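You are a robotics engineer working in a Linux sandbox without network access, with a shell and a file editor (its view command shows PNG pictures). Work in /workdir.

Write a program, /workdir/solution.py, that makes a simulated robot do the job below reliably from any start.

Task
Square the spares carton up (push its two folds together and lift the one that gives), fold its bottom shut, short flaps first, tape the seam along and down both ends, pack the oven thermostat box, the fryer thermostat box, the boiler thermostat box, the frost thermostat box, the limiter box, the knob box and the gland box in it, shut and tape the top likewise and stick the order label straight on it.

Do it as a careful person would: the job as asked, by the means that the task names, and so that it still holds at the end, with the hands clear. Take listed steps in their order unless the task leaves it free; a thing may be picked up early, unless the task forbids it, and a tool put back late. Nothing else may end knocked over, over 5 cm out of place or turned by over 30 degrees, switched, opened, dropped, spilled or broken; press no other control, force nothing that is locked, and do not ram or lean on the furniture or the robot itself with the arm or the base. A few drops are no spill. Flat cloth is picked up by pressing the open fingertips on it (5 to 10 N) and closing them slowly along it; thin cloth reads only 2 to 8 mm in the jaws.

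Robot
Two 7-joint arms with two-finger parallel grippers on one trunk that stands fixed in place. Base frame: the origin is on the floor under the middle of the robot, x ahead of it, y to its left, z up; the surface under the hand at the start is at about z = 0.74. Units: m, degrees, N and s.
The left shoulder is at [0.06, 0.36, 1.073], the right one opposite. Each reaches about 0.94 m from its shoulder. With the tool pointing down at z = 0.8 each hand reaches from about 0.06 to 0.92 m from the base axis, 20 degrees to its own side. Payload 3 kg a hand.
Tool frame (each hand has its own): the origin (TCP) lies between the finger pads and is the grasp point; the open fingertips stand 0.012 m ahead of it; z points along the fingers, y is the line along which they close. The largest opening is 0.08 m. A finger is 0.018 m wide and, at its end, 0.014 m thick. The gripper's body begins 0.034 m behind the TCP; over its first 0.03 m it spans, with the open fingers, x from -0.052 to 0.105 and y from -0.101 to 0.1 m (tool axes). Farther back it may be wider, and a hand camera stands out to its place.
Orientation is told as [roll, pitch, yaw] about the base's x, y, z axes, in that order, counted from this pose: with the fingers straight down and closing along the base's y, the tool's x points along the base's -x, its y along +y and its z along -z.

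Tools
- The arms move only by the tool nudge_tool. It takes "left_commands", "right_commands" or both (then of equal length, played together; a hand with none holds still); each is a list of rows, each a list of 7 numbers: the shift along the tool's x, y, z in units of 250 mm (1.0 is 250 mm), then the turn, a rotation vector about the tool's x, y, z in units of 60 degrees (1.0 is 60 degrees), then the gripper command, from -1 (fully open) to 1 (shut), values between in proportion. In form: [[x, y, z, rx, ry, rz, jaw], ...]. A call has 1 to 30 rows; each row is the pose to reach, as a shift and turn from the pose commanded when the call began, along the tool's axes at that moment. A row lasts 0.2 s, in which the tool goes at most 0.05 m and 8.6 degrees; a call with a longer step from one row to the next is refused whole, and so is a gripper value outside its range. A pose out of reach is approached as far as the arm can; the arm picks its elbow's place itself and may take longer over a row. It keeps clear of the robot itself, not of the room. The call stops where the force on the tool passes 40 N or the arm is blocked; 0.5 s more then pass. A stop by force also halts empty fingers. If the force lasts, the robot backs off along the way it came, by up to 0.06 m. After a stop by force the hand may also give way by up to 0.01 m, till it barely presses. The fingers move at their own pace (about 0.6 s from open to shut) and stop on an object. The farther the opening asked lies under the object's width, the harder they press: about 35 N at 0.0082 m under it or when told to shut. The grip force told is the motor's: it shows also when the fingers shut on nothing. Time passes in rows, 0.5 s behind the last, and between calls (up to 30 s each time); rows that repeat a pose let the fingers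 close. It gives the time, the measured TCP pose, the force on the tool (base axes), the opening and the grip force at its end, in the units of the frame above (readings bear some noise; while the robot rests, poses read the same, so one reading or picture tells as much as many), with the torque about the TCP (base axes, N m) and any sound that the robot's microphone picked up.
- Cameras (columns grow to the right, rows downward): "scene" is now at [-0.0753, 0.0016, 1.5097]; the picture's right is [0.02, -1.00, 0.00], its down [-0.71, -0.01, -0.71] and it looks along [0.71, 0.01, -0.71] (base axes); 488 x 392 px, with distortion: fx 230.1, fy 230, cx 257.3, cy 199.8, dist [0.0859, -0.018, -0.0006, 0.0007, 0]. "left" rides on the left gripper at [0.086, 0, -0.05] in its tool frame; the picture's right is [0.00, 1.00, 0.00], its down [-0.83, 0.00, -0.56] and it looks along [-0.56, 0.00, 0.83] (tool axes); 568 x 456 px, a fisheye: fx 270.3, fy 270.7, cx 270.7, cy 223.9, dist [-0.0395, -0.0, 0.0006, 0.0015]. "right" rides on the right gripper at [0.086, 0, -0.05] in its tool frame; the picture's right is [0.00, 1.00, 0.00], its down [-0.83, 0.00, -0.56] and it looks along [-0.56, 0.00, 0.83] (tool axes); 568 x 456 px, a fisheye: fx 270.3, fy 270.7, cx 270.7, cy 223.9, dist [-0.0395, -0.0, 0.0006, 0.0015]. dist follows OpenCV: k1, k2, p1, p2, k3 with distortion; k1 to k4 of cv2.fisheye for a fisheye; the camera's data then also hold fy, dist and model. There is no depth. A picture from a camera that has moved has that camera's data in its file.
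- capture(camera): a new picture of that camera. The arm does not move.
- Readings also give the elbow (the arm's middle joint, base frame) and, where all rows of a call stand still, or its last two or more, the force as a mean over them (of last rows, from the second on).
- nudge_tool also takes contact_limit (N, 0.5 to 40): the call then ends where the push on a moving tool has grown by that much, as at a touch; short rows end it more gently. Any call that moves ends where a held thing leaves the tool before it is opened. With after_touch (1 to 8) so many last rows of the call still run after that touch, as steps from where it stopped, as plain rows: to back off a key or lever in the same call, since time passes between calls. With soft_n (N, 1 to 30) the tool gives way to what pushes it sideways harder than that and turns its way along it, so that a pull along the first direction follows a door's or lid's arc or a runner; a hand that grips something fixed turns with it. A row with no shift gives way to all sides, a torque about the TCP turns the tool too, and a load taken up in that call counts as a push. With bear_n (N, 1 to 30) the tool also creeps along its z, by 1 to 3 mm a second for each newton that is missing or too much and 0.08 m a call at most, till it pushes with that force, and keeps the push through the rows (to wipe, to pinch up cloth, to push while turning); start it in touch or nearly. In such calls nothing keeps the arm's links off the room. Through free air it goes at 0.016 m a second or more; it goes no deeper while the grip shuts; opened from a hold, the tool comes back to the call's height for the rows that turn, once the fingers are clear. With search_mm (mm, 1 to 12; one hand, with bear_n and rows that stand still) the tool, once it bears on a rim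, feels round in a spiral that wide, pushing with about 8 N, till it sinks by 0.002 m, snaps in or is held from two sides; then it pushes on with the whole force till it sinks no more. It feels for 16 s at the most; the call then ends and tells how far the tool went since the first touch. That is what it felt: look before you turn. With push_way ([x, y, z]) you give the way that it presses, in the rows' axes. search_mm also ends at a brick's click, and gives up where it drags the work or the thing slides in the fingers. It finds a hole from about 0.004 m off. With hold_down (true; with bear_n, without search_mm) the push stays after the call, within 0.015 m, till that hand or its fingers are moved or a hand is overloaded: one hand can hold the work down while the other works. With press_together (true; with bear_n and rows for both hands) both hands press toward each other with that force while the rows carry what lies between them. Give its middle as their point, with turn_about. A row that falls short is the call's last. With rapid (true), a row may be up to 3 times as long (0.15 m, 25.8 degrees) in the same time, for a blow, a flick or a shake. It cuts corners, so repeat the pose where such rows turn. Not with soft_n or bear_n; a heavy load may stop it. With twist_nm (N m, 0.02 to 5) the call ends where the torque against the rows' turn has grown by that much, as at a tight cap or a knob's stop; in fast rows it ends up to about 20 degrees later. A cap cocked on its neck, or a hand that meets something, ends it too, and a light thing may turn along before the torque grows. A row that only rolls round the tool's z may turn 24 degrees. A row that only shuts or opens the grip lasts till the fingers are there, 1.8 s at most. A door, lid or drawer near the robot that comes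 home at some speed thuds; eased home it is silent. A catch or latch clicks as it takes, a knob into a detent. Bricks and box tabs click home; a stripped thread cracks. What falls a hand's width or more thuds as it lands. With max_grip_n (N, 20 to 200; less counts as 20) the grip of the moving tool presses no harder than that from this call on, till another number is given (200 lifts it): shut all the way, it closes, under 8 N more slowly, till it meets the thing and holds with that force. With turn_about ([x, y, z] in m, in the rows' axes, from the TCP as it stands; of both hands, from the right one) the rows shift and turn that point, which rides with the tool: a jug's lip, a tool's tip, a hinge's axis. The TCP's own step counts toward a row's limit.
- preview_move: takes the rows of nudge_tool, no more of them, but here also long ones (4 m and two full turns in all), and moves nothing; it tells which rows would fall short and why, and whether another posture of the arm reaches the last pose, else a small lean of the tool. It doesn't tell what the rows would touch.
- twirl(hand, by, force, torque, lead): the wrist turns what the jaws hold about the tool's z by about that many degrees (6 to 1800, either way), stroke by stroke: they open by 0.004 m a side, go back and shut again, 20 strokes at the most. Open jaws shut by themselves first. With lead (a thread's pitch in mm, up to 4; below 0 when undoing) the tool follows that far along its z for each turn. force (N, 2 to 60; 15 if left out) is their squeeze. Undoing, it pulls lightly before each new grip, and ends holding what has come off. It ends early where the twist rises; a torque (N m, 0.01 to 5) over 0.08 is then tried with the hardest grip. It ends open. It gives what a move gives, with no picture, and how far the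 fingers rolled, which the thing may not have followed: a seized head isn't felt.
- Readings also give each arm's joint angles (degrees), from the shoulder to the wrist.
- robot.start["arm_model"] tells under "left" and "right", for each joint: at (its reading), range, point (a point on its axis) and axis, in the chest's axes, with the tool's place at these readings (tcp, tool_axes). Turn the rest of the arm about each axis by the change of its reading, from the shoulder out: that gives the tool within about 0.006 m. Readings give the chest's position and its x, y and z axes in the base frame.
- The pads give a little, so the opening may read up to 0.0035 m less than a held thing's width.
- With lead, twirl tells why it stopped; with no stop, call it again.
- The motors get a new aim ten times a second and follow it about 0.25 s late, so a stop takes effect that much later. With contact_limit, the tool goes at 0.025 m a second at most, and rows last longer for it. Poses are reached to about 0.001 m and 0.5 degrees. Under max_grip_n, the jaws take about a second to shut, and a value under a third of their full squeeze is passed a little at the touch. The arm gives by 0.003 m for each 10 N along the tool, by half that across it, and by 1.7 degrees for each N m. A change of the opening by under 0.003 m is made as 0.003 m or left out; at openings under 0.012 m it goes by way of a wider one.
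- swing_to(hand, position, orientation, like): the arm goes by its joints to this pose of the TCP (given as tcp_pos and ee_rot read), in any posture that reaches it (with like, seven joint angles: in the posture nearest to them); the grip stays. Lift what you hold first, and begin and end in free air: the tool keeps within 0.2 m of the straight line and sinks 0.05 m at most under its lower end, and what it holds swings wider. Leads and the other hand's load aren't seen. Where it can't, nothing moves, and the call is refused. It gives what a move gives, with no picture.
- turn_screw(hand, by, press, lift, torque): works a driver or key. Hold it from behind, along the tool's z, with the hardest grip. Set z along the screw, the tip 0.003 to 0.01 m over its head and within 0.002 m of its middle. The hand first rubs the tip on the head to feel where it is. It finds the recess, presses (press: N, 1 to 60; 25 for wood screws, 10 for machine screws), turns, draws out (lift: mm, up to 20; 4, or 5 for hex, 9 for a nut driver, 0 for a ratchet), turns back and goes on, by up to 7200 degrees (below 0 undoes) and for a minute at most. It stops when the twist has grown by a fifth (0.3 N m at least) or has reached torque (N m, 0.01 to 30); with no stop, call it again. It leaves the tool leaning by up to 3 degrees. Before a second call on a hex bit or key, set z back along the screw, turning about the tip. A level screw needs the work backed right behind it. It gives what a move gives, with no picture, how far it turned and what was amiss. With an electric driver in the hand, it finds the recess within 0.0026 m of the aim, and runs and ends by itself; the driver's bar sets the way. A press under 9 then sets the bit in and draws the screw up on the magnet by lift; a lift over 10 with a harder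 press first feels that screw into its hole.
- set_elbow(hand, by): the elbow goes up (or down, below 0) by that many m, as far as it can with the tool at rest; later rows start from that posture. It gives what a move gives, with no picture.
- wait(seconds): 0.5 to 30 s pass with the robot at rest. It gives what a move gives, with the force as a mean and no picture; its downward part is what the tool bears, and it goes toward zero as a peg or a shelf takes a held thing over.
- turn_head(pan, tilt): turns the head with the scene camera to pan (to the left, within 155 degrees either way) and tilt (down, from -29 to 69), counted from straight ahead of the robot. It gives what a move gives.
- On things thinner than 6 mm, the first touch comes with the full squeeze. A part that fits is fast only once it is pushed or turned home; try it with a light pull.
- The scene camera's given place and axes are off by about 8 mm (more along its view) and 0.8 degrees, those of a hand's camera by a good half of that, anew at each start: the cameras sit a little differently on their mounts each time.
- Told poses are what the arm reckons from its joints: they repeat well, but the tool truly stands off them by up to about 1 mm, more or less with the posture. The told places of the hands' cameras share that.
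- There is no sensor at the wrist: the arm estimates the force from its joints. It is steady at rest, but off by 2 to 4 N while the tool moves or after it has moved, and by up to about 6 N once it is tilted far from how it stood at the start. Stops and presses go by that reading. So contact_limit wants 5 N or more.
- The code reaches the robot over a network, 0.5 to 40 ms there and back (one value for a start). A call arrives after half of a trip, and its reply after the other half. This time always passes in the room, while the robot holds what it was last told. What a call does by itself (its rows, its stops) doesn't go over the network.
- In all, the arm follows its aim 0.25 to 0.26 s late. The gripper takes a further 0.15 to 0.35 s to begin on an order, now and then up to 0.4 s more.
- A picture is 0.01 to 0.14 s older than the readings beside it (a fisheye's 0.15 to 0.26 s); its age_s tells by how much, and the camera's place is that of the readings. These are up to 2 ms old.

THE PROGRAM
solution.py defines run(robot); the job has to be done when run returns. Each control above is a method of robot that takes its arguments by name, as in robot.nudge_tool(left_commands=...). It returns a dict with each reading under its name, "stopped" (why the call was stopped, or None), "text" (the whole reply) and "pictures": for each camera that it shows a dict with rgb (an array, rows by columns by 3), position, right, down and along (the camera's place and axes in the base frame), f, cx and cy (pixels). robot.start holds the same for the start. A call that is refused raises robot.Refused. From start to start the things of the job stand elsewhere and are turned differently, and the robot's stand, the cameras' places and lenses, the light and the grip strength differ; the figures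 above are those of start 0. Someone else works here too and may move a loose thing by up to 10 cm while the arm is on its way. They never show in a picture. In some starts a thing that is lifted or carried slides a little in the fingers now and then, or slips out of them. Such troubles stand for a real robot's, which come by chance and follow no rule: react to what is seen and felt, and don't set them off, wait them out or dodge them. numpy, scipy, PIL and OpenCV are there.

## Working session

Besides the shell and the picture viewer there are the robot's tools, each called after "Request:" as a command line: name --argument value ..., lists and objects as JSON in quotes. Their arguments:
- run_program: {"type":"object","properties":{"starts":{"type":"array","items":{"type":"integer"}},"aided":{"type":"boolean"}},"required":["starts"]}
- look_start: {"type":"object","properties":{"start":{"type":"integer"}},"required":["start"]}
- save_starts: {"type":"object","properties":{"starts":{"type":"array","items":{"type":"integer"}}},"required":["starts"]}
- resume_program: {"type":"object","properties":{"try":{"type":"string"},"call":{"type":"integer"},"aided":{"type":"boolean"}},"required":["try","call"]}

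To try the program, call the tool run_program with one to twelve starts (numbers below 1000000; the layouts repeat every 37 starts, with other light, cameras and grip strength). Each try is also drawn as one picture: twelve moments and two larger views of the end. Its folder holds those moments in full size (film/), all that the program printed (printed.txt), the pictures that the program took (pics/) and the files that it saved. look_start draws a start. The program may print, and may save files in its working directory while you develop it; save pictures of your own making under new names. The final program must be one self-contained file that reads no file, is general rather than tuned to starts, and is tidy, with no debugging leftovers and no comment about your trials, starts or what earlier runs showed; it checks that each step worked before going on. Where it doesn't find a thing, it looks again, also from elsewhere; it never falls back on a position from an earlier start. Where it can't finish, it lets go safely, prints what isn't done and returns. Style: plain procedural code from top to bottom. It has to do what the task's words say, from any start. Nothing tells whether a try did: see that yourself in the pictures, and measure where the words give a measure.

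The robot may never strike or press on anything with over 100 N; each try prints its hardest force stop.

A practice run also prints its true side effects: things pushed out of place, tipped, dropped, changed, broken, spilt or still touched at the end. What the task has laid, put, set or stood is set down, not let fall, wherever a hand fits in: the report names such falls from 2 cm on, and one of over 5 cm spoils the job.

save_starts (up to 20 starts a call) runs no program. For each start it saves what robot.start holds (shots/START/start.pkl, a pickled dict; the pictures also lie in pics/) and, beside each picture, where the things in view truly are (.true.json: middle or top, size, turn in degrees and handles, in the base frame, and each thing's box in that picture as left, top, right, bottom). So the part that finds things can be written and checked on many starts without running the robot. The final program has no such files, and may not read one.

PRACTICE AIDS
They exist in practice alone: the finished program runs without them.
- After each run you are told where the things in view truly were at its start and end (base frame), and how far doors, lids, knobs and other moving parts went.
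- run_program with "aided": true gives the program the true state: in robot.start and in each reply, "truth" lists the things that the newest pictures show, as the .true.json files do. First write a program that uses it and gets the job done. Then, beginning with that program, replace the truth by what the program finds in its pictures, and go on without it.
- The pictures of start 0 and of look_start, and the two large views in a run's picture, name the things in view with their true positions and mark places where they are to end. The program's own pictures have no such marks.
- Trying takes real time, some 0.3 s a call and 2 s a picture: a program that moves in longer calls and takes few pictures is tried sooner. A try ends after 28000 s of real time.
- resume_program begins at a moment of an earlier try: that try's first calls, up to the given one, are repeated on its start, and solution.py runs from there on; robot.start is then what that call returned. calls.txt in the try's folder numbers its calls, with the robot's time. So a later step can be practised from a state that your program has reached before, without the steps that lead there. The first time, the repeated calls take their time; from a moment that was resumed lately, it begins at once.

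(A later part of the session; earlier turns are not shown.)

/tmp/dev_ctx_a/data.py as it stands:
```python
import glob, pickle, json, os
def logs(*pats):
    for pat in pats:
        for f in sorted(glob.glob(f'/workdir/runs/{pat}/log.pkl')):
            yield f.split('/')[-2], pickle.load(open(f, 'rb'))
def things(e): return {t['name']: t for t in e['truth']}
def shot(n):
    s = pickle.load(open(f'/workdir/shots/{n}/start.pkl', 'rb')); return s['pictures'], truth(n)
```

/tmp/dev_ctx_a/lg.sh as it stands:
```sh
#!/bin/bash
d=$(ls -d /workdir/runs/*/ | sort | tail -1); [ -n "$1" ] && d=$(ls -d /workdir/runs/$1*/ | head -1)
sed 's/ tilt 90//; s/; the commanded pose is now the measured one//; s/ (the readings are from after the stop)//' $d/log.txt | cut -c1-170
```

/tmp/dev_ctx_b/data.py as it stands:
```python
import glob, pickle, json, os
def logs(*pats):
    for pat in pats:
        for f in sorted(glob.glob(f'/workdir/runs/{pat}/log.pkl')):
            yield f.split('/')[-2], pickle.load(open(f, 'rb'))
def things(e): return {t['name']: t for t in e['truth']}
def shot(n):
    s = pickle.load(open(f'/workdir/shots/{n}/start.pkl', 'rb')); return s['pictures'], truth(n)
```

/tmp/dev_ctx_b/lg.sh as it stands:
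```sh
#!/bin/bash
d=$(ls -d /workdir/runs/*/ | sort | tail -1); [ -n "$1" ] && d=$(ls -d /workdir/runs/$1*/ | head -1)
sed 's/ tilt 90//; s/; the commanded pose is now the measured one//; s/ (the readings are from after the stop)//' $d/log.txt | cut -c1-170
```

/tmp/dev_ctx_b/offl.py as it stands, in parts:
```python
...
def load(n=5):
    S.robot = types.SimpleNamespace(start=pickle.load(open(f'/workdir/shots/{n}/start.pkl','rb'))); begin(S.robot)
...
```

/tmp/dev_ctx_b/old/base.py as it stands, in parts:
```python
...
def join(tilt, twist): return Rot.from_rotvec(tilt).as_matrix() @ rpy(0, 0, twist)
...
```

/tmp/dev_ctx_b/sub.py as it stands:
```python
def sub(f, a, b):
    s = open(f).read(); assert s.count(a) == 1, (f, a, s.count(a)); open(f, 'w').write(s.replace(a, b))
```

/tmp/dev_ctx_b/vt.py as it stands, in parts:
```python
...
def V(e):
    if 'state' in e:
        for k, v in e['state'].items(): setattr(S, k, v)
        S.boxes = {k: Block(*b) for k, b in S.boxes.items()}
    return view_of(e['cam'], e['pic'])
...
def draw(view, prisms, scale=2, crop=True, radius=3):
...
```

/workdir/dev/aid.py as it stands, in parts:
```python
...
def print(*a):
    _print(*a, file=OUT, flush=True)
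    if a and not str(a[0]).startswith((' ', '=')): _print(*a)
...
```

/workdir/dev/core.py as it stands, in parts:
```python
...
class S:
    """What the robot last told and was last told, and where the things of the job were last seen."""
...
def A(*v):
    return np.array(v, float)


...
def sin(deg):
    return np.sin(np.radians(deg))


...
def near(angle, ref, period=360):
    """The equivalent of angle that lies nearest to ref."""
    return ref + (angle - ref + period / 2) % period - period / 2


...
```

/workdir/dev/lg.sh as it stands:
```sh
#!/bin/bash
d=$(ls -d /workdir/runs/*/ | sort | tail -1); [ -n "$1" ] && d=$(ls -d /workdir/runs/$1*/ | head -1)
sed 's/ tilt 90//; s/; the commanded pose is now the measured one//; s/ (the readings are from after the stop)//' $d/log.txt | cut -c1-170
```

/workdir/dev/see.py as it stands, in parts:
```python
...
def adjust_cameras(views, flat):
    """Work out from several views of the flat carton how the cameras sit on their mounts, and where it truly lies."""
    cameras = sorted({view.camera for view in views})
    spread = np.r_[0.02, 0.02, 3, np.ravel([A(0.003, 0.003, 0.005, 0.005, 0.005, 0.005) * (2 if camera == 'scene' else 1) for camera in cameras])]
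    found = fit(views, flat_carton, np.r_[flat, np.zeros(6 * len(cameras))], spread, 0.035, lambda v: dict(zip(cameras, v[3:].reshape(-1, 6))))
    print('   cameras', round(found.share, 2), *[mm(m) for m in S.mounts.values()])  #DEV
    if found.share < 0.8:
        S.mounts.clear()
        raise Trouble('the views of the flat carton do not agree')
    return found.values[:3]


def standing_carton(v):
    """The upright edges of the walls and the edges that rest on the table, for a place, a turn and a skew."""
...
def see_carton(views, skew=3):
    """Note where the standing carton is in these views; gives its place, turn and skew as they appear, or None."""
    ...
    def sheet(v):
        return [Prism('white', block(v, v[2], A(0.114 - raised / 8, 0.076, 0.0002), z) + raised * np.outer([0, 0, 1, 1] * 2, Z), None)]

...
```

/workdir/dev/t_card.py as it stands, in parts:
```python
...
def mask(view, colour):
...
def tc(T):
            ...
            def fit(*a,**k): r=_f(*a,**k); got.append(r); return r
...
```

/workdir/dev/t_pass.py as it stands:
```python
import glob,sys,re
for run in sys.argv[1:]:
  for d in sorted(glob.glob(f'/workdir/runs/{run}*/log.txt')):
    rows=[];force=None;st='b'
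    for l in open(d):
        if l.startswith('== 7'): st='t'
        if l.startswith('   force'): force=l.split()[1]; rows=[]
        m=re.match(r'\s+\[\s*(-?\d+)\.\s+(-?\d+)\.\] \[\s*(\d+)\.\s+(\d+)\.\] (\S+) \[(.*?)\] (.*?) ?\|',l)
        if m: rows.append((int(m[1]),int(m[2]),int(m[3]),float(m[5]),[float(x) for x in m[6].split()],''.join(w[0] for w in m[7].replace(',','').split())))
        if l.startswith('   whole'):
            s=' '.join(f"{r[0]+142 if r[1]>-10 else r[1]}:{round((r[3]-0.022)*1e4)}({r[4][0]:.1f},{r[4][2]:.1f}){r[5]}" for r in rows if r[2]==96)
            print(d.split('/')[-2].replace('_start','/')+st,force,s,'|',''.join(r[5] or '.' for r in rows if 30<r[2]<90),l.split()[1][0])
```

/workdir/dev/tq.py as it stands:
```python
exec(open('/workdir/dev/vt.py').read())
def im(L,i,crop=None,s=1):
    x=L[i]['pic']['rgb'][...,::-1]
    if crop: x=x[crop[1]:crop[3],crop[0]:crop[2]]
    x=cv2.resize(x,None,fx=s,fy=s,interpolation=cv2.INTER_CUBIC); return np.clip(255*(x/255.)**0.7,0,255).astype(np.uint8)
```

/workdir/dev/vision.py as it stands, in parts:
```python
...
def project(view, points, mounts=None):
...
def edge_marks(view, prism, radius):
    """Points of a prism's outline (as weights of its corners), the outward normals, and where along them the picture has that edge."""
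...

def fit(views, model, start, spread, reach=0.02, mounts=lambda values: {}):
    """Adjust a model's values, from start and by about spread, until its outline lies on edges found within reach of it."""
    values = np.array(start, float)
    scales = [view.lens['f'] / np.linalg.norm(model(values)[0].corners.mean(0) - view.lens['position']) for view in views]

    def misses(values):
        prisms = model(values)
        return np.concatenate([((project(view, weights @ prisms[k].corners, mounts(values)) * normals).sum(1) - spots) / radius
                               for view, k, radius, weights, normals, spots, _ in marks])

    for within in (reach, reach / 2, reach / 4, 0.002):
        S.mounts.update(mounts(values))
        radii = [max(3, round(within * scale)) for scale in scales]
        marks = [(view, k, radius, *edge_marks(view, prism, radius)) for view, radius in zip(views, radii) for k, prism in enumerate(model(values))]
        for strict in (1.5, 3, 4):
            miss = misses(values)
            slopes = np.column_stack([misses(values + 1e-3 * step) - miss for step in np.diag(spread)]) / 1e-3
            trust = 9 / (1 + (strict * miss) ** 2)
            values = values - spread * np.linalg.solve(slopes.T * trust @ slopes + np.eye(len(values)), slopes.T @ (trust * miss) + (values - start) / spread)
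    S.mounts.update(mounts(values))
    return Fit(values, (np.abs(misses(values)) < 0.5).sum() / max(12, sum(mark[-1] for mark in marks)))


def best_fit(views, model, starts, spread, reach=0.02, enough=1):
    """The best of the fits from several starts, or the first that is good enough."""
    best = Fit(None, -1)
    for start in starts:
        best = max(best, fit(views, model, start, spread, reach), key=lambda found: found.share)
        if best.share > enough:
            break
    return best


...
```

```bash
cd /workdir/dev; ./lg.sh 113_start9 | tail -42 | cut -c1-220; python3 t_pass.py 113 | sed 's/(\([-0-9.]*\),[-0-9.]*)/(\1)/g'; grep -h "seam (1\|seam (-0.124\|seam (0.124" /workdir/runs/113*/log.txt | cut -c8-90 | paste - - | head -30
```

```text
   cameras 1.0 [4 5 11 0 -11 7] [-2 -1 -7 2 -4 4] [3 0 6 -0 11 -3]
   flat [685 85] -90.3 err [0 -0] -0.3
   corner [505 690 0]
   gun [662 -243] -0.2 1.00 err [0 -1] -0.2
   label [724 -386] -0.1 1.00 err [-1 -1] -0.1
== 1 square the carton up call 31 t 51
   move frost thermostat (('left', -90, 0, 0, 0.008, 0), '[565 490 0]', 0)
   gripped frost thermostat 0.0508 68.4
   move gland (('left', 0, 15, 0, 0.008, 0), '[565 630 0]', -90)
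   BOX gland 0.98 [881 273] err [3 1] -1 False 0 13
   gripped gland 0.0586 93.3
   move fryer thermostat (('left', -90, 15, 0, 0.018, 0), '[745 630 0]', 0)
   settle left False [-1 -1 -0]
   BOX fryer thermostat 1.00 [878 359] err [3 -0] -1 False 0 14
   gripped fryer thermostat 0.0512 121.9
   gun [664 -243] -0.4 0.95 err [2 -1] -0.4
   label [724 -387] -0.8 1.00 err [-1 -2] -0.8
   folds 0.65 [-0 3] -0.1
   touch 0.0076
   strain 0.0082
   elbow left None qL[ -16  30  19 113  32  43 -113] qR[ -5 34 26 109 11 34 -82] [-0 -0 1]
   elbow right None qL[ -16  30  19 113  31  43 -113] qR[ 6 32 15 108 22 35 -89] [0 0 0]
   elbow left None qL[ -23  30  26 112  44  50 -122] qR[ -5  33  27 108  39  37 -103] [-0 -0 0]
   elbow right None qL[ -23  30  26 112  44  50 -122] qR[ 10  30  10 107  50  42 -109] [-0 0 -0]
   elbow left None qL[ -18  32  22 109  64  62 -132] qR[  2  34  21 103  71  48 -125] [-0 -2 -0]
   carton [-2 2] 87.4 sk12 0.71 err [1 2] -0.6
== 2 fold the bottom shut call 104 t 200
   carton [25 6] 100.4 sk0 0.70 err [28 5] 12.4
   shorts [0.09 0.04]
   carton [7 9] 61.2 sk11 0.76 err [0 -1] 11.2
fold_flaps: a pose is out of reach
   TROUBLE call 114 t 234 ['fold_flaps:1635', 'bring_to:1044', 'slide_back:1006', 'take_between:990', 'both:170', 'go:165'] qL[-18 76 16 26 52 121 68] qR[ -6 -4 12 151 11
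   settle right False [-1 -1 1]
   carton [7 9] 50.3 sk11 0.75 err [0 -1] 0.3
   shorts [0.96 0.04]
fold_flaps: a pose is out of reach
   TROUBLE call 123 t 245 ['fold_flaps:1633', 'crease_shorts:912', 'both:170', 'go:165'] qL[-12 78 22 25 38 119 65] qR[ 6  2 19 144 139 43 22]
   carton [7 9] 50.1 sk11 0.74 err [0 -1] 0.1
   shorts [0.89 0.05]
fold_flaps: a pose is out of reach
   TROUBLE call 131 t 257 ['fold_flaps:1633', 'crease_shorts:912', 'both:170', 'go:165'] qL[-15 77 32 27 29 117 67] qR[ 7  2 18 144 138 43 23]
Not done: fold the bottom shut; tape the bottom; turn the carton over; pack the boxes; fold the top shut; tape the top; stick the label on.
113/36b 36.2 -8:-1(0.5) -8:-1(0.6) -3:-1(0.2) -2:-1(0.0) 0:-1(0.1) 2:-1(0.6) 3:-1(0.1) 4:-1(0.6) 6:-1(2.1)r -35:-1(2.0)r -49:-1(2.1)r | ...s. T
113/36t 35.7 -8:-1(0.4) -8:-1(0.1) -3:-1(-0.0) -2:-1(-0.1) 0:-1(0.1) 2:-1(-0.1) 3:-1(0.2) 4:-1(0.6)r 6:-1(1.8) -35:-1(2.0) -49:-1(2.1)r | .srsrsrsrsrs. T
113/40b 24.7 -8:0(0.5) -8:0(-0.2) -3:0(0.7) -2:0(0.3) 0:0(0.1) 2:0(0.6) 3:0(0.5) 4:0(0.7) 6:0(2.1)r -35:0(1.9)r -49:0(2.0)r | ...s. T
113/40t 24.8 -8:0(0.6)r -8:0(0.0) -3:0(-0.3) -2:0(0.7)r 0:0(2.4) -35:0(2.3)r -49:0(2.3)r | sr..s. T
113/54b 31.2 -8:0(0.7) -8:0(0.3) -3:0(0.2) -2:0(0.7) 0:0(0.6) 2:0(0.8) 3:0(0.6) 4:0(0.5) 6:0(1.8)r -35:0(2.0)r -49:0(2.0)r | ...s. T
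113/54t 30.7 -8:0(0.5) -8:0(0.7) -3:0(0.7) -2:0(0.6) 0:0(0.6) 2:0(0.4) 3:0(0.8) 4:0(0.8) 6:0(2.1)r -35:0(2.3)r -49:0(2.5)r | srsr.srs. T
113/59b 30.0 -8:1(0.2) -8:1(0.2) -3:1(-0.2) -2:1(-0.1) 0:1(-0.2) 2:1(-0.3) 3:1(-0.3) 4:1(0.5) 6:1(0.5) 8:1(1.9)r -35:1(2.7)r -49:1(2.8)r | ...s. T
113/59t 29.6 -8:1(0.1)r -8:1(-0.7) -3:1(0.0) -2:1(0.2) 0:1(1.2)r -35:1(2.4)r -49:1(2.3)r | sr..s. T
113/69b 20.1 -8:0(0.4) -8:0(0.7) -3:0(0.7) -2:0(0.6) 0:0(0.9) 2:0(0.6) 3:0(0.3) 4:0(0.8) 6:0(2.0) 8:0(3.4)r -35:0(3.2)r -49:0(3.1)r | ...s. T
113/69t 20.0 -8:0(0.2) -8:0(-0.2) -3:0(0.3) -2:0(0.3) 0:0(0.1) 2:0(0.1) 3:0(0.3) 4:0(0.7) 6:0(2.3)r -35:0(2.4)r -49:0(2.4)r | sr..s. T
113/71b 36.7 -8:0(0.8) -8:0(0.0) -3:0(0.5) -2:0(0.3) 0:0(0.4) 2:0(0.4) 3:0(0.3) 4:0(0.1) 6:0(0.4) 8:0(1.9)r -35:0(1.6)r -49:0(1.9)r | ...s. T
113/71t 36.9 -8:0(0.4) -8:0(0.6) -3:0(0.2) -2:0(0.2) 0:0(-0.1) 2:0(0.3) 3:0(0.1) 4:0(0.0) 6:0(0.2) 8:0(1.4) 9:0(2.9)r -35:0(2.9)r -49:0(2.8)r | srsrsr.s. T
113/73b 42.8 -8:0(0.8) -8:0(0.5) -3:0(0.1) -2:0(1.2) 0:0(0.3) 2:0(0.3) 3:0(0.5) 4:0(0.3) 6:0(1.1) 8:0(2.7)r -35:0(2.5)r -49:0(2.5)r | ...s. T
113/73t 43.2 -8:0(0.3) -8:0(0.6) -3:0(0.6) -2:0(0.6) 0:0(0.4) 2:0(0.2) 3:0(0.4) 4:0(0.3) 6:0(0.5)r 8:0(1.8) -35:0(1.8) -49:0(1.9) | r..s. T
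113/92b 28.5 -8:1(0.4) -8:1(0.2) -3:1(0.5) -2:1(0.2) 0:1(0.1) 2:1(0.2) 3:1(0.3) 4:1(0.2) 6:1(0.3) 8:1(0.6) 9:1(2.0)r -35:1(1.9)r -49:1(1.8)r | ...s. T
113/92t 28.9 -8:1(0.2)r -8:1(0.5) -3:1(0.3) -2:1(0.7) 0:1(-0.2) 2:1(0.4) 3:1(0.3) 4:1(0.1) 6:1(0.2) 8:1(0.0) 9:1(0.2) 10:1(0.2) 12:1(0.1) 14:1(0.4) 15:1(0.3) 16:1(0.4) 18:1(1.2) 19:1(2.6)r -35:1(3.0)r -49:1(3.0)r | sr........ T
113/97b 27.9 -8:-1(0.2) -8:-1(-0.2) -3:-1(-0.1) -2:-1(-0.4) 0:-1(0.0) 2:-1(-0.2) 3:-1(0.2) 4:-1(0.0) 6:-1(1.4)r -35:-1(1.6)r -49:-1(1.4)r | ...s. T
113/97t 28.1 -8:-1(0.2)r -8:-1(-0.3) -3:-1(-0.2) -2:-1(-0.1) 0:-1(0.4) 2:-1(1.8)r -35:-1(1.7)r -49:-1(1.6)r | srsrsr..s. T
 (0.124, -0.012) 1.0 [[0.7900000214576721, 0.8399999737739563, 0.5899999737739563]]	 (-0.124, -0.012) 1.0 [[0.8600000143051147, 0.8799999952316284, 0.5400000214576721]
 (0.124, -0.012) 1.0 [[0.8600000143051147, 0.8799999952316284, 0.5799999833106995]]	 (-0.124, -0.012) 1.0 [[0.8299999833106995, 0.8700000047683716, 0.550000011920929]]
 (0.124, -0.012) 1.0 [[0.7699999809265137, 0.7900000214576721, 0.6000000238418579]]	 (-0.124, -0.012) 1.0 [[0.8700000047683716, 0.8999999761581421, 0.6100000143051147]
 (0.124, -0.012) 1.0 [[0.7900000214576721, 0.8199999928474426, 0.6100000143051147]]	 (-0.124, -0.012) 1.0 [[0.8100000023841858, 0.8299999833106995, 0.6100000143051147]
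 (0.124, -0.012) 1.0 [[0.800000011920929, 0.8199999928474426, 0.6600000262260437]]	 (-0.124, -0.012) 1.0 [[0.8399999737739563, 0.8600000143051147, 0.5699999928474426]
 (0.124, -0.012) 1.0 [[0.8299999833106995, 0.8500000238418579, 0.6700000166893005]]	 (-0.124, -0.012) 1.0 [[0.75, 0.7799999713897705, 0.5699999928474426]]
 (0.124, -0.012) 1.0 [[0.8399999737739563, 0.8600000143051147, 0.6499999761581421]]	 (-0.124, -0.012) 1.0 [[0.8700000047683716, 0.8799999952316284, 0.5899999737739563]
 (0.124, -0.012) 1.0 [[0.8500000238418579, 0.8899999856948853, 0.6499999761581421]]	 (-0.124, -0.012) 1.0 [[0.8500000238418579, 0.8600000143051147, 0.5799999833106995]
 (0.124, -0.012) 1.0 [[0.8100000023841858, 0.8399999737739563, 0.6200000047683716]]	 (-0.124, -0.012) 1.0 [[0.8500000238418579, 0.8600000143051147, 0.550000011920929]]
 (0.124, -0.012) 1.0 [[0.8299999833106995, 0.8399999737739563, 0.6000000238418579]]	 (-0.124, -0.012) 1.0 [[0.8299999833106995, 0.8399999737739563, 0.550000011920929]]
 (0.124, -0.012) 1.0 [[0.7799999713897705, 0.800000011920929, 0.6000000238418579]]	 (-0.124, -0.012) 1.0 [[0.8500000238418579, 0.8600000143051147, 0.5099999904632568]
 (0.124, -0.012) 1.0 [[0.8299999833106995, 0.8500000238418579, 0.5799999833106995]]	 (-0.124, -0.012) 1.0 [[0.8299999833106995, 0.8500000238418579, 0.5199999809265137]
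 (0.124, -0.012) 1.0 [[0.8399999737739563, 0.8500000238418579, 0.6700000166893005]]	 (-0.124, -0.012) 1.0 [[0.8799999952316284, 0.8899999856948853, 0.6100000143051147]
 (0.124, -0.012) 1.0 [[0.8700000047683716, 0.8799999952316284, 0.6700000166893005]]	 (-0.124, -0.012) 1.0 [[0.8500000238418579, 0.8600000143051147, 0.6000000238418579]
 (0.124, -0.012) 1.0 [[0.7699999809265137, 0.800000011920929, 0.5899999737739563]]	 (-0.124, -0.012) 1.0 [[0.8199999928474426, 0.8399999737739563, 0.5]]
 (0.124, -0.012) 1.0 [[0.8100000023841858, 0.8500000238418579, 0.5899999737739563]]	 (-0.124, -0.012) 1.0 [[0.8100000023841858, 0.8299999833106995, 0.49000000953674316
 (0.124, -0.012) 1.0 [[0.75, 0.7699999809265137, 0.6100000143051147]]	 (-0.124, -0.012) 1.0 [[0.8700000047683716, 0.8899999856948853, 0.5899999737739563]
 (0.124, -0.012) 1.0 [[0.800000011920929, 0.8199999928474426, 0.6000000238418579]]	 (-0.124, -0.012) 1.0 [[0.800000011920929, 0.8299999833106995, 0.5899999737739563]]
```

```bash
cd /workdir/dev; ./lg.sh 113_start92 | grep -A60 "== 7" | cut -c1-130; python3 - <<'E'
exec(open('/workdir/dev/tq.py').read())
L=pickle.load(open('/workdir/runs/113_start92/log.pkl','rb'))
idx=[i for i,e in enumerate(L) if e['tag'] in('end_is_taped','taped')]
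print(idx,[L[i]['tag'] for i in idx])
sheet([im(L,i,None,1) for i in idx[-3:]],3,456)
E
```

```text
== 7 tape the top call 397 t 771
   carton [2 -1] 89.2 sk0 0.72 err [1 -2] 1.2
   turned F [2 -2 -3] [2 -1 -2] lag [0 0 -0] [-0 -0 -0] th=90 ltf=87 rtf=87 ftf=43 btf=35 [634 90 792] 0.0
   carton [-23 -1] -0.6 sk-14 0.75 err [-22 -2] -0.6
   gun [574 -300] -14.0 1.00 err [1 0] -0.0
   label [709 -505] -22.6 1.00 err [-0 1] -0.6
   aside 0.0
   gun gripped [-42 17 0] -14.0 0 0.0221
   force 28.9
   settle right (array([ 9., 46., 10., 69., 72., 64., 68.]), array([18., 45., -4., 69., 81., 69., 67.])) [-0 -0 1]
   [154. -52.] [3. 0.] 0.0221 [-0.3  0.4 -0.3]  | 15 52 0 69 81 66 61
   slide [-1 -0] 0.59
   gun start [-42 17 0] -15.0 89 0.0221
   [154. -52.] [3. 0.] 0.0221 [-0.5 -0.3 -0.1]  | 15 52 0 69 81 66 61
   [119. -52.] [3. 0.] 0.0247 [-2.6  0.8 -1.4] rip | 15 44 2 81 83 64 54
   [112.  -8.] [3. 0.] 0.0255 [-3.1  0.8 -0.5] snap, rip, rip | 15 40 2 83 82 64 57
   [112.   7.] [10.  0.] 0.0244 [-1.7  0.9 -2.5] rip | 17 33 0 91 86 61 48
   [110.   7.] [10.  0.] 0.0247 [-2.2  0.9 -3.2]  | 17 33 1 91 86 61 48
   [108.   7.] [10.  0.] 0.0247 [-2.   1.1 -4.7]  | 17 33 1 92 86 61 47
   [54.  7.] [10.  0.] 0.0276 [-1.  -0.2 -6.8] rip | 18 24 2 104 89 59 43
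   [-116.    7.] [10.  0.] 0.0273 [-0.2  0.5 -6.8] rip, rip, rip | 20 1 7 136 101 55 32
   [-150.    1.] [96.  0.] 0.0221 [0.2 0.5 0.1] rip | 28 23 14 165 151 95 -103
   [-150.   -6.] [96.  0.] 0.0221 [ 0.5  0.4 -0.1]  | 28 25 14 164 150 96 -105
   [-145.   -6.] [96.  0.] 0.0221 [0.3 0.3 0.1]  | 28 25 13 164 150 96 -104
   [-144.   -6.] [96.  0.] 0.0221 [ 0.7 -0.6  0.3]  | 28 26 13 163 149 96 -105
   [-142.   -6.] [96.  0.] 0.0221 [-0.2  0.2 -0.1]  | 28 26 13 163 149 96 -105
   [-140.   -6.] [96.  0.] 0.0221 [ 0.4  0.2 -0.1]  | 28 26 13 163 149 96 -105
   [-139.   -6.] [96.  0.] 0.0221 [0.3 0.4 0.5]  | 28 26 13 163 149 96 -105
   [-138.   -6.] [96.  0.] 0.0221 [ 0.1  0.4 -0.1]  | 28 26 13 163 149 96 -104
   [-136.   -6.] [96.  0.] 0.0221 [ 0.2 -0.6  0.6]  | 28 26 13 162 149 96 -104
   [-134.   -6.] [96.  0.] 0.0221 [ 0.  -0.5  0.3]  | 28 26 12 162 148 96 -104
   [-133.   -6.] [96.  0.] 0.0221 [ 0.2 -0.5  0.6]  | 28 26 12 162 148 96 -104
   [-132.   -6.] [96.  0.] 0.0221 [ 0.2 -0.4  0.2]  | 28 26 12 162 148 95 -104
   [-130.   -6.] [96.  0.] 0.0221 [ 0.1 -0.5  0.2]  | 28 26 12 162 148 95 -104
   [-128.   -6.] [96.  0.] 0.0221 [ 0.4 -0.2  0.4]  | 28 26 12 162 148 95 -104
   [-127.   -6.] [96.  0.] 0.0221 [ 0.3 -0.2  0.9]  | 28 26 12 161 148 95 -104
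   [-126.   -6.] [96.  0.] 0.0221 [ 0.4 -0.   0.4]  | 27 26 12 161 147 95 -104
   [-124.   -6.] [96.  0.] 0.0221 [ 1.2 -0.2 -0.1]  | 27 26 12 161 147 95 -104
   [-123.   -6.] [96.  0.] 0.0221 [ 2.6 -0.1  0.3] rip | 27 26 12 161 147 95 -104
   [-123.  -35.] [96.  0.] 0.0221 [ 3.  -0.4  0.2] rip | 28 33 10 158 145 98 -106
   [-123.  -49.] [96.  0.] 0.0221 [ 3.  -0.4  0.5] rip | 28 36 10 156 144 99 -108
   [-124.  -51.] [62.  0.] 0.0221 [0.7 0.  0.4] snap, rip | 22 6 17 160 145 68 -57
   [-124.  -52.] [48.  0.] 0.0221 [ 0.7  0.  -0.2]  | 21 1 17 156 137 59 -35
   [-124.  -52.] [44.  0.] 0.0221 [ 0.2 -0.7  0.4]  | 21 1 16 154 134 58 -28
   [-124.  -53.] [40.  0.] 0.0221 [ 0.6 -0.5  0.7]  | 20 1 16 152 130 56 -22
   [-124.  -53.] [37.  0.] 0.0221 [ 1.3 -0.1 -0.4]  | 20 1 15 151 127 56 -16
   [-122.  -54.] [35.  0.] 0.0221 [ 3.8 -1.  -1.7]  | 20 1 15 150 125 55 -12
   [-119.  -55.] [33.  0.] 0.0229 [ 4.9 -1.2 -2.8]  | 19 2 15 149 123 55 -8
   [-115.  -55.] [33.  0.] 0.0237 [ 6.1 -1.9 -3.8]  | 19 2 15 148 122 55 -8
   [-184.  -55.] [33.  0.] 0.0229 [ 0.4 -0.4  0.7]  | 22 -5 18 157 132 55 -13
   [-169.   30.] [8. 0.] 0.0221 [ 0.   0.3 -0.1] snap | 18 -7 12 143 102 54 38
   taped F [1 -3 -4] [2 -2 -5] lag [0 0 1] [-0 -1 1] th=90 ltf=90 ftf=90 btf=90 [634 90 792] 0.0
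   whole True
   gun back [-47 17 -0] -14.0 1 0.0221
   gun [578 -300] -13.6 1.00 err [1 0] 0.4
   label [708 -505] -22.6 0.77 err [-1 1] -0.6
   carton [-1 0] -0.8 sk0 0.71 err [-1 -1] -0.8
   seam (-0.11, 0) 1.0 [[0.8199999928474426, 0.8399999737739563, 0.5400000214576721], [0.8299999833106995, 0.8399999737739563, 0.5
   seam (0.124, -0.012) 1.0 [[0.8100000023841858, 0.8500000238418579, 0.5899999737739563]]
   seam (-0.124, -0.012) 1.0 [[0.8100000023841858, 0.8299999833106995, 0.49000000953674316]]
== 8 stick the label on call 491 t 946
[35, 40, 41, 94, 99, 100] ['taped', 'end_is_taped', 'end_is_taped', 'taped', 'end_is_taped', 'end_is_taped']
```

View /workdir/view/a.png

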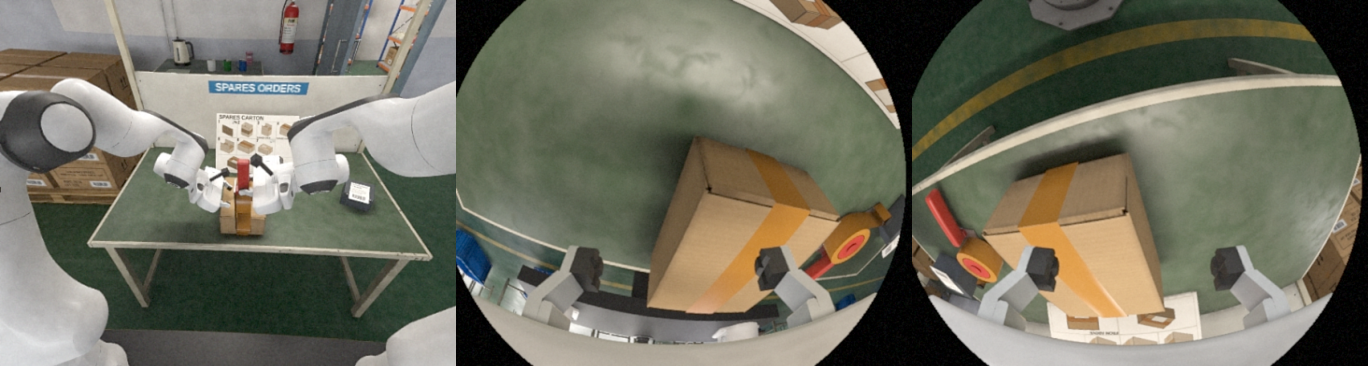

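```bash
cd /workdir/dev; cat vt.py; cat t_card.py; python3 - <<'E'
exec(open('/workdir/dev/tq.py').read())
for r in ('113_start92','113_start9'):
    L=pickle.load(open(f'/workdir/runs/{r}/log.pkl','rb'))
    print([(i,e['tag'][:9],e['cam'][0]) for i,e in enumerate(L)][-26:])
E
```

```text
import time, traceback
exec(open('/workdir/dev/offl.py').read()); exec(open('/workdir/dev/data.py').read())
for _f in 'vision see job pack gun label'.split(): exec(''.join(l for l in open(f'/workdir/dev/{_f}.py') if '#DEV' not in l))
def V(e):
    if 'state' in e:
        for k, v in e['state'].items(): setattr(S, k, v)
        S.boxes = {k: Block(*b) for k, b in S.boxes.items()}
    return view_of(e['cam'], e['pic'])
def mm(v): return '[' + ' '.join(f'{1000 * x:.1f}' for x in v) + ']'
def LL(run): return pickle.load(open(sorted(glob.glob(f'/workdir/runs/{run}*/log.pkl'), key=len)[0], 'rb'))
def draw(view, prisms, scale=2, crop=True, radius=3):
    im = cv2.resize(view.lens['rgb'][..., ::-1], None, fx=scale, fy=scale, interpolation=cv2.INTER_CUBIC); im = np.clip(255 * (im / 255.0) ** 0.7, 0, 255).astype(np.uint8); U = []
    for p in prisms:
        for i, j in outline(view, p.corners):
            if p.edges is None or (i, j) in p.edges:
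                uv = project(view, np.linspace(p.corners[i], p.corners[j], 14)); U.append(uv)
                for u in uv: cv2.circle(im, tuple(((u + 0.5) * scale - 0.5).round().astype(int)), 1, (255, 255, 0), -1)
    if crop and U:
        U = np.vstack(U); a = np.maximum((U.min(0) - 15) * scale, 0).astype(int); b = np.maximum((U.max(0) + 15) * scale, 30).astype(int); im = im[a[1]:b[1], a[0]:b[0]]
    return im
def sheet(ims, cols, size=None):
    if size: ims = [cv2.resize(i, None, fx=size / max(i.shape[:2]), fy=size / max(i.shape[:2]), interpolation=cv2.INTER_AREA) for i in ims if i.size]
    H = max(i.shape[0] for i in ims); W = max(i.shape[1] for i in ims)
    ims = [cv2.copyMakeBorder(i, 0, H - i.shape[0], 0, W - i.shape[1], cv2.BORDER_CONSTANT) for i in ims]
    while len(ims) % cols: ims.append(np.zeros_like(ims[0]))
    cv2.imwrite('/workdir/view/a.png', np.vstack([np.hstack(ims[i:i + cols]) for i in range(0, len(ims), cols)]))
import sys
exec(open('/workdir/dev/vt.py').read())
_mask=mask; MODE=sys.argv[1]; DH,FS=float(sys.argv[2]),float(sys.argv[3])
def mask(view, colour):
    if colour=='card' and colour not in view.masks and DH:
        m=_mask(view,colour); hue,sat,val=np.moveaxis(view.hsv,-1,0)
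        x,y=np.meshgrid(np.arange(0.5,0.8,0.01),np.arange(-0.2,0.2,0.01)); uv=project(view,np.stack([x,y,0*x+TABLE+0.02],-1))
        ok=in_sight(view,uv)&(sample(m,uv)>0.5)
        if ok.sum()>10:
            h,s,_=np.median(sample(view.hsv,uv)[ok],0)
            view.masks[colour]=np.minimum(m,np.clip(0.5+np.minimum((h+DH-hue)/6,(sat-FS*s)/0.1),0,1)).astype(np.float32)
    return _mask(view,colour)
R={}
def add(k,*v): R.setdefault(k,[]).append(v)
def tc(T):
    a={''.join(w[0] for w in n[14:].split()): t['now'] for n,t in T.items() if n.startswith('spares carton') and 'now' in t}
    th=a.get('lw') or a.get('rw') or 180-a.get('bw',90)
    if 'spares carton inside' in T:
        c=T['spares carton inside']; up=1 if c['top'][2]>0.85 else -1; u=way(c['yaw']); n=up*np.cross(Z,u)
        return at(A(*c['top'])-0.085*n+0.085*(cos(th)*u+sin(th)*n),0),c['yaw'],th
    if 'spares carton' in T:
        c=T['spares carton']; up=1 if c['centre'][2]>0.84 else -1; u=way(c['yaw']); n=up*np.cross(Z,u)
        return at(A(*c['centre'])+0.002*n+0.085*(cos(th)*u+sin(th)*n),0),c['yaw'],th
for name,L in logs('098_*','107_*','109_*','110_*','112_*'):
    T={}
    for e in L[:12]: T.update(things(e))
    if 'spares carton inside' not in T or L[0]['tag']!='find_flat_carton': continue
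    m,yaw=flat_of(T)
    if MODE=='flat':
        for i,e in enumerate(L[:10]):
            if e['tag'] in('look_over','find_flat_carton'):
                v=V(e); S.mounts={}; f=fit([v],flat_carton,(*m[:2],yaw),A(0.05,0.05,20),0.05)
                add('flat '+('scene' if e['cam']=='scene' else 'hand'),f.share,1000*np.abs(f.values[:2]-m[:2]).max(),abs(f.values[2]-yaw))
        vs=[V(e) for e in L[:10] if e['tag']=='look_over']
        if len(vs)==9:
            S.mounts={}; _f=fit; got=[]
            def fit(*a,**k): r=_f(*a,**k); got.append(r); return r
            try: adjust_cameras(vs,A(*m[:2]+0.01,yaw+1))
            except Trouble: pass
            fit=_f; f=got[0]; add('cams',f.share,1000*np.abs(f.values[:2]-m[:2]).max(),abs(f.values[2]-yaw))
        es=[e for e in L if e['tag']=='square_up'][:2]
        if es:
            vs=[V(e) for e in es]; f=fit(vs,flat_carton,S.flat,A(0.01,0.01,3),0.01); add('folds',f.share,1000*np.abs(f.values[:2]-S.flat[:2]).max(),abs(f.values[2]-S.flat[2]))
    else:
        for i,e in enumerate(L[:-1]):
            if (e['tag'],e['cam']) in(('find_carton','left'),('stow','right')) and i%3==0:
                t=tc({**things(e),**things(L[i+1])})
                if not t: continue
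                vs=[V(e),V(L[i+1])]; f=fit(vs,standing_carton,(*t[0][:2]+0.005,t[1]+2,0),A(0.03,0.03,15,3 if abs(t[2]-90)<3 else 15),0.03)
                add(e['tag'],f.share,1000*np.abs(f.values[:2]-t[0][:2]).max(),abs(near(f.values[2]-t[1],0,180)))
for k,r in R.items():
    r=np.array(r); print(sys.argv[1:],k,len(r),'share',np.percentile(r[:,0],[0,5,50]).round(2),'mm',np.percentile(r[:,1],[50,95,100]).round(1),'deg',np.percentile(r[:,2],[50,95,100]).round(1))
[(90, 'find_cart', 'r'), (91, 'find_gun', 'r'), (92, 'gun gripp', 's'), (93, 'tape', 'l'), (94, 'taped', 's'), (95, 'gun back', 's'), (96, 'find_gun', 'r'), (97, 'find_cart', 'l'), (98, 'find_cart', 'r'), (99, 'end_is_ta', 'l'), (100, 'end_is_ta', 'l'), (101, 'find_cart', 'l'), (102, 'find_cart', 'r'), (103, 'label_on_', 'l'), (104, 'find_cart', 'l'), (105, 'find_cart', 'r'), (106, 'take_labe', 'r'), (107, 'lay_label', 'l'), (108, 'find_cart', 'l'), (109, 'find_cart', 'r'), (110, 'label_on_', 'l'), (111, 'find_cart', 'l'), (112, 'find_cart', 'r'), (113, 'label_on_', 'l'), (114, 'final', 's'), (115, 'final', 'l')]
[(5, 'look_over', 'l'), (6, 'look_over', 'r'), (7, 'look_over', 'r'), (8, 'look_over', 'r'), (9, 'look_over', 'r'), (10, 'find_flat', 's'), (11, 'find_boxe', 'l'), (12, 'pick', 'l'), (13, 'pick', 'l'), (14, 'pick', 'l'), (15, 'find_gun', 'r'), (16, 'square_up', 'l'), (17, 'square_up', 'r'), (18, 'find_cart', 'l'), (19, 'find_cart', 'r'), (20, 'find_cart', 'l'), (21, 'find_cart', 'r'), (22, 'find_cart', 'l'), (23, 'find_cart', 'r'), (24, 'trouble', 's'), (25, 'find_cart', 'l'), (26, 'find_cart', 'r'), (27, 'trouble', 's'), (28, 'find_cart', 'l'), (29, 'find_cart', 'r'), (30, 'trouble', 's')]
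```

```bash
cd /workdir/dev; cat > t_c2.py <<'E'
exec(open('/workdir/dev/vt.py').read())
src=open('/workdir/dev/t_card.py').read(); exec(src[src.index('def tc('):src.index('for name,L')])
E
cat > t_z.py <<'E'
exec(open('/workdir/dev/t_c2.py').read())
ims=[]
for r,i in (('113_start92',89),('113_start9',20)):
    L=pickle.load(open(f'/workdir/runs/{r}/log.pkl','rb'))
    vs=[V(L[i]),V(L[i+1])]; t=tc({**things(L[i]),**things(L[i+1])}); print(t,S.centre,S.yaw)
    sk=3 if i>50 else 15
    v=see_carton(vs,sk); print(v)
    f=fit(vs,standing_carton,(*t[0][:2],near(t[1],v[2],180),90-t[2] if 0 else v[3]*0),A(0.03,0.03,15,sk),0.03); print(f)
    f=fit(vs,standing_carton,(*t[0][:2],near(t[1],v[2],180),t[2]-90),A(0.03,0.03,15,sk),0.01); print(f)
    for w in vs:
        ims.append(draw(w,standing_carton(v),2,False)); m=(mask(w,'card')*255).astype(np.uint8); ims.append(cv2.cvtColor(cv2.resize(m,None,fx=2,fy=2),cv2.COLOR_GRAY2BGR))
sheet(ims,4,440)
E
python3 t_z.py
```

```text
(array([0.634, 0.003, 0.   ]), 0.0, 89.9) [0.635 0.002 0.   ] 360.0
[  0.612   0.001 359.419 -14.06 ]
Fit(values=array([  0.634,   0.001, 359.774,   0.132]), share=np.float64(0.62))
Fit(values=array([  0.634,   0.002, 359.822,   0.124]), share=np.float64(0.63))
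(array([0.633, 0.068, 0.   ]), -92.0, 102.9) [0.633 0.07  0.   ] 87.44207366399667
[  0.66    0.073 100.447   0.064]
Fit(values=array([ 0.633,  0.068, 87.497, 12.209]), share=np.float64(0.5648148148148148))
Fit(values=array([ 0.633,  0.068, 87.244, 11.595]), share=np.float64(0.6388888888888888))
```

View /workdir/view/a.png

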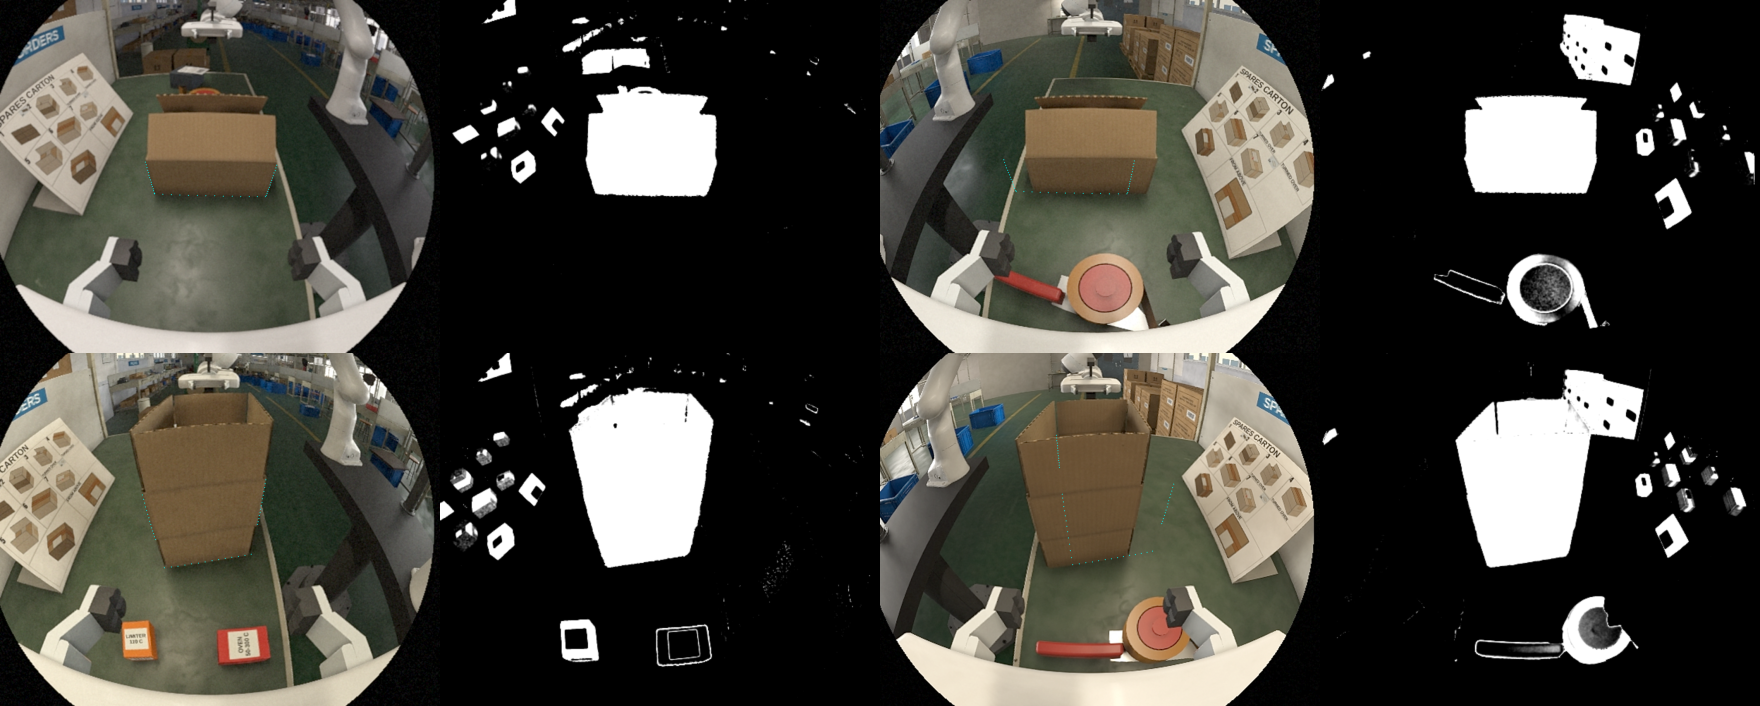

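```bash
cd /workdir/dev; cat > t_c3.py <<'E'
exec(open('/workdir/dev/t_c2.py').read())
for name,L in logs('113_*','112_*'):
    out=[]
    for i,e in enumerate(L[:-1]):
        if (e['tag'],e['cam'])==('find_carton','left'):
            t=tc({**things(e),**things(L[i+1])})
            if not t or abs(t[2]-90)>1.5: continue
            vs=[V(e),V(L[i+1])]; v=(*t[0][:2],t[1],0); row=[]
            for w in vs:
                for k,p in enumerate(standing_carton(v)):
                    wt,n,sp,cnt=edge_marks(w,p,7); r=sp-(project(w,wt@p.corners)*n).sum(1)
                    if k==0: row+=[np.median(r[n[:,0]*s>0]) if (n[:,0]*s>0).any() else np.nan for s in(-1,1)]
                    else: row+=[np.median(r[n[:,1]>0.7]),len(r)/cnt]
            out.append([S.top>0.9,abs(sin(t[1]))>0.7]+row)
    out=np.array(out)
    print(name,' | '.join(' '.join(f'{x:4.1f}' for x in np.nanmedian(out[(out[:,0]==0)&(out[:,1]==b)][:,2:],0)) for b in (0,1) if ((out[:,0]==0)&(out[:,1]==b)).any()) if len(out) else '')
E
python3 t_c3.py
```

```text
113_start36 -0.1 -0.4 -0.5  1.0  0.1 -0.8 -0.6  1.0 | -0.0 -0.3 -0.9  1.0 -0.2 -0.0 -0.9  1.0
113_start40  1.1 -1.1 -0.0  1.0 -0.2 -0.2 -0.9  1.0 |  1.6 -1.2 -0.3  1.0  0.3 -1.0 -1.4  1.0
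113_start54  0.8 -1.4 -0.1  1.0 -0.3 -0.6  0.1  1.0 |  0.7 -1.6 -1.3  1.0  0.5 -1.0 -0.6  1.0
113_start59  0.4 -1.8 -1.4  1.0  0.7 -0.1  0.6  1.0 |  0.5 -1.5 -1.6  1.0  1.0 -0.2  0.2  1.0
113_start69  0.8 -1.1  0.2  1.0  0.7 -0.5  0.3  1.0 |  2.1 -1.5  0.9  1.0  0.9 -1.0 -0.3  1.0
113_start71 -1.3  0.7 -0.9  1.0  0.5 -0.5 -0.6  1.0 | -1.1  0.8 -0.9  1.0  0.6 -0.7 -0.9  1.0
113_start73  1.3 -1.3 -0.2  1.0  0.4  0.1  0.3  1.0 |  1.2 -1.1 -0.2  1.0  1.1 -0.5  0.3  1.0
113_start9 
113_start92 -1.3 -0.8 -2.7  1.0 -0.3 -0.3 -0.5  1.0 | -0.6 -0.9 -2.8  1.0 -0.7  0.6 -0.7  1.0
113_start97 -0.2 -0.5 -0.7  1.0  0.3 -0.8 -0.8  1.0 |  0.1 -0.6 -1.8  1.0  0.1 -0.3 -1.1  1.0
112_start104 -0.3 -0.8 -0.0  1.0 -0.5 -0.1 -0.5  1.0 |  0.3 -0.8 -0.1  1.0 -0.1 -0.1 -0.5  1.0
112_start69  1.3 -1.8  0.1  1.0  0.2 -0.1  0.4  1.0 |  1.7 -1.5  0.4  1.0  1.1 -0.9  0.3  1.0
112_start70 -0.5 -0.2 -0.6  1.0 -0.0 -0.6 -0.6  1.0 | -0.3  0.1 -0.6  1.0  0.1 -0.3 -0.7  1.0
112_start71 -0.7  0.4 -0.9  1.0  0.3 -0.6 -0.8  1.0 | -0.9  0.8 -1.0  1.0  1.0 -1.1 -1.1  1.0
112_start73 
112_start81 -1.0  1.3 -0.2  1.0 -0.7  0.5  0.0  1.0 | -1.0  1.4  0.2  1.0 -0.5  0.7 -0.1  1.0
112_start92 -1.0 -0.9 -2.6  1.0 -0.5  0.2 -0.6  1.0 | -0.9 -0.9 -2.9  1.0 -0.4  0.1 -1.1  1.0
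112_start93  1.1 -0.6  0.1  1.0 -0.8  0.6  0.1  1.0 |  1.3 -0.4  0.5  1.0 -0.0  0.1 -0.4  1.0
112_start97  0.1 -0.8 -0.7  1.0 -0.2 -0.7 -0.8  1.0 |  0.1 -0.7 -1.7  1.0  0.4 -0.7 -1.2  1.0
112_start99 -1.7  1.2 -0.6  1.0 -1.1  0.2 -1.0  1.0 | -1.1  1.1 -0.5  1.0 -1.6  1.0 -1.1  1.0
```

```bash
cd /workdir/dev; cat > e1.py <<'E'
from sub import sub
sub('vision.py','''def fit(views, model, start, spread, reach=0.02, mounts=lambda values: {}):
    """Adjust a model's values, from start and by about spread, until its outline lies on edges found within reach of it."""''','''def fit(views, model, start, spread, reach=0.02, fine=0.002, mounts=lambda values: {}):
    """Adjust a model's values, from start and by about spread, to edges found within reach of its outline and at last within fine."""''')
sub('vision.py','(reach, reach / 2, reach / 4, 0.002)','(reach, reach / 2, reach / 4, fine)')
sub('vision.py','reach=0.02, enough=1):','reach=0.02, enough=1, fine=0.002):')
sub('vision.py','fit(views, model, start, spread, reach), key','fit(views, model, start, spread, reach, fine), key')
sub('see.py','spread, 0.035, lambda v:','spread, 0.035, mounts=lambda v:')
E
PYTHONPATH=. python3 e1.py; cat > t_c4.py <<'E'
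import sys
exec(open('/workdir/dev/t_c2.py').read())
R={}; FINE=float(sys.argv[1]); rng=np.random.default_rng(0)
for name,L in logs('113_*','112_*','110_*'):
    for i,e in enumerate(L[:-1]):
        if (e['tag'],e['cam']) in(('find_carton','left'),('stow','right')) and (i%3==0 or (e['state']['top']>0.9 and i<24)):
            t=tc({**things(e),**things(L[i+1])})
            if not t: continue
            vs=[V(e),V(L[i+1])]; loose=abs(t[2]-90)>3; sp=A(0.03,0.03,15,15 if loose else 3)
            f=fit(vs,standing_carton,(*t[0][:2]+0.003,t[1]+1,t[2]-90),sp,0.03,FINE)
            wrong=0
            for k in range(3):
                g=fit(vs,standing_carton,(*t[0][:2]+rng.uniform(-.03,.03,2),t[1]+rng.uniform(-15,15),0),sp,0.03,FINE)
                if np.abs(g.values[:2]-t[0][:2]).max()>0.008: wrong=max(wrong,g.share)
            yaw=f.values[2]+f.values[3]*((not loose) and abs(sin(f.values[2]))>0.7)
            R.setdefault((e['tag'],loose,abs(sin(t[1]))>0.7),[]).append((f.share,1000*np.abs(f.values[:2]-t[0][:2]).max(),abs(near(yaw-t[1],0,180)),wrong))
for k,r in R.items():
    r=np.array(r); print(FINE,k,len(r),'share',np.percentile(r[:,0],[0,5,50]).round(2),'mm',np.percentile(r[:,1],[50,95,100]).round(1),'deg',np.percentile(r[:,2],[50,95,100]).round(1),'wrong',np.percentile(r[:,3],[50,95,100]).round(2))
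E
python3 t_c4.py 0.002 > o1 & python3 t_c4.py 0.008 > o2; wait; cat o1 o2
```

```text
0.002 ('find_carton', True, np.True_) 59 share [0.58 0.85 0.99] mm [0.8 2.2 3.3] deg [0.4 1.2 1.4] wrong [0.   0.71 0.72]
0.002 ('find_carton', False, np.True_) 130 share [0.62 0.75 0.92] mm [0.8 2.1 2.7] deg [0.4 1.4 2.8] wrong [0.   0.49 0.64]
0.002 ('find_carton', False, np.False_) 91 share [0.63 0.85 0.99] mm [0.8 2.1 3.1] deg [0.3 0.9 1.3] wrong [0. 0. 0.]
0.002 ('stow', False, np.True_) 58 share [0.82 0.85 0.86] mm [1.9 3.  3.4] deg [0.3 0.8 1. ] wrong [0. 0. 0.]
0.008 ('find_carton', True, np.True_) 59 share [0.98 1.   1.  ] mm [0.8 2.1 3.2] deg [0.4 1.2 1.4] wrong [0.   0.72 0.74]
0.008 ('find_carton', False, np.True_) 130 share [0.82 0.89 1.  ] mm [0.9 2.2 2.7] deg [0.4 1.3 1.8] wrong [0.   0.   0.77]
0.008 ('find_carton', False, np.False_) 91 share [0.96 0.99 1.  ] mm [0.8 2.1 3.1] deg [0.3 0.8 1. ] wrong [0. 0. 0.]
0.008 ('stow', False, np.True_) 58 share [0.86 0.88 0.96] mm [1.9 3.  3.4] deg [0.3 0.8 1.1] wrong [0. 0. 0.]
```

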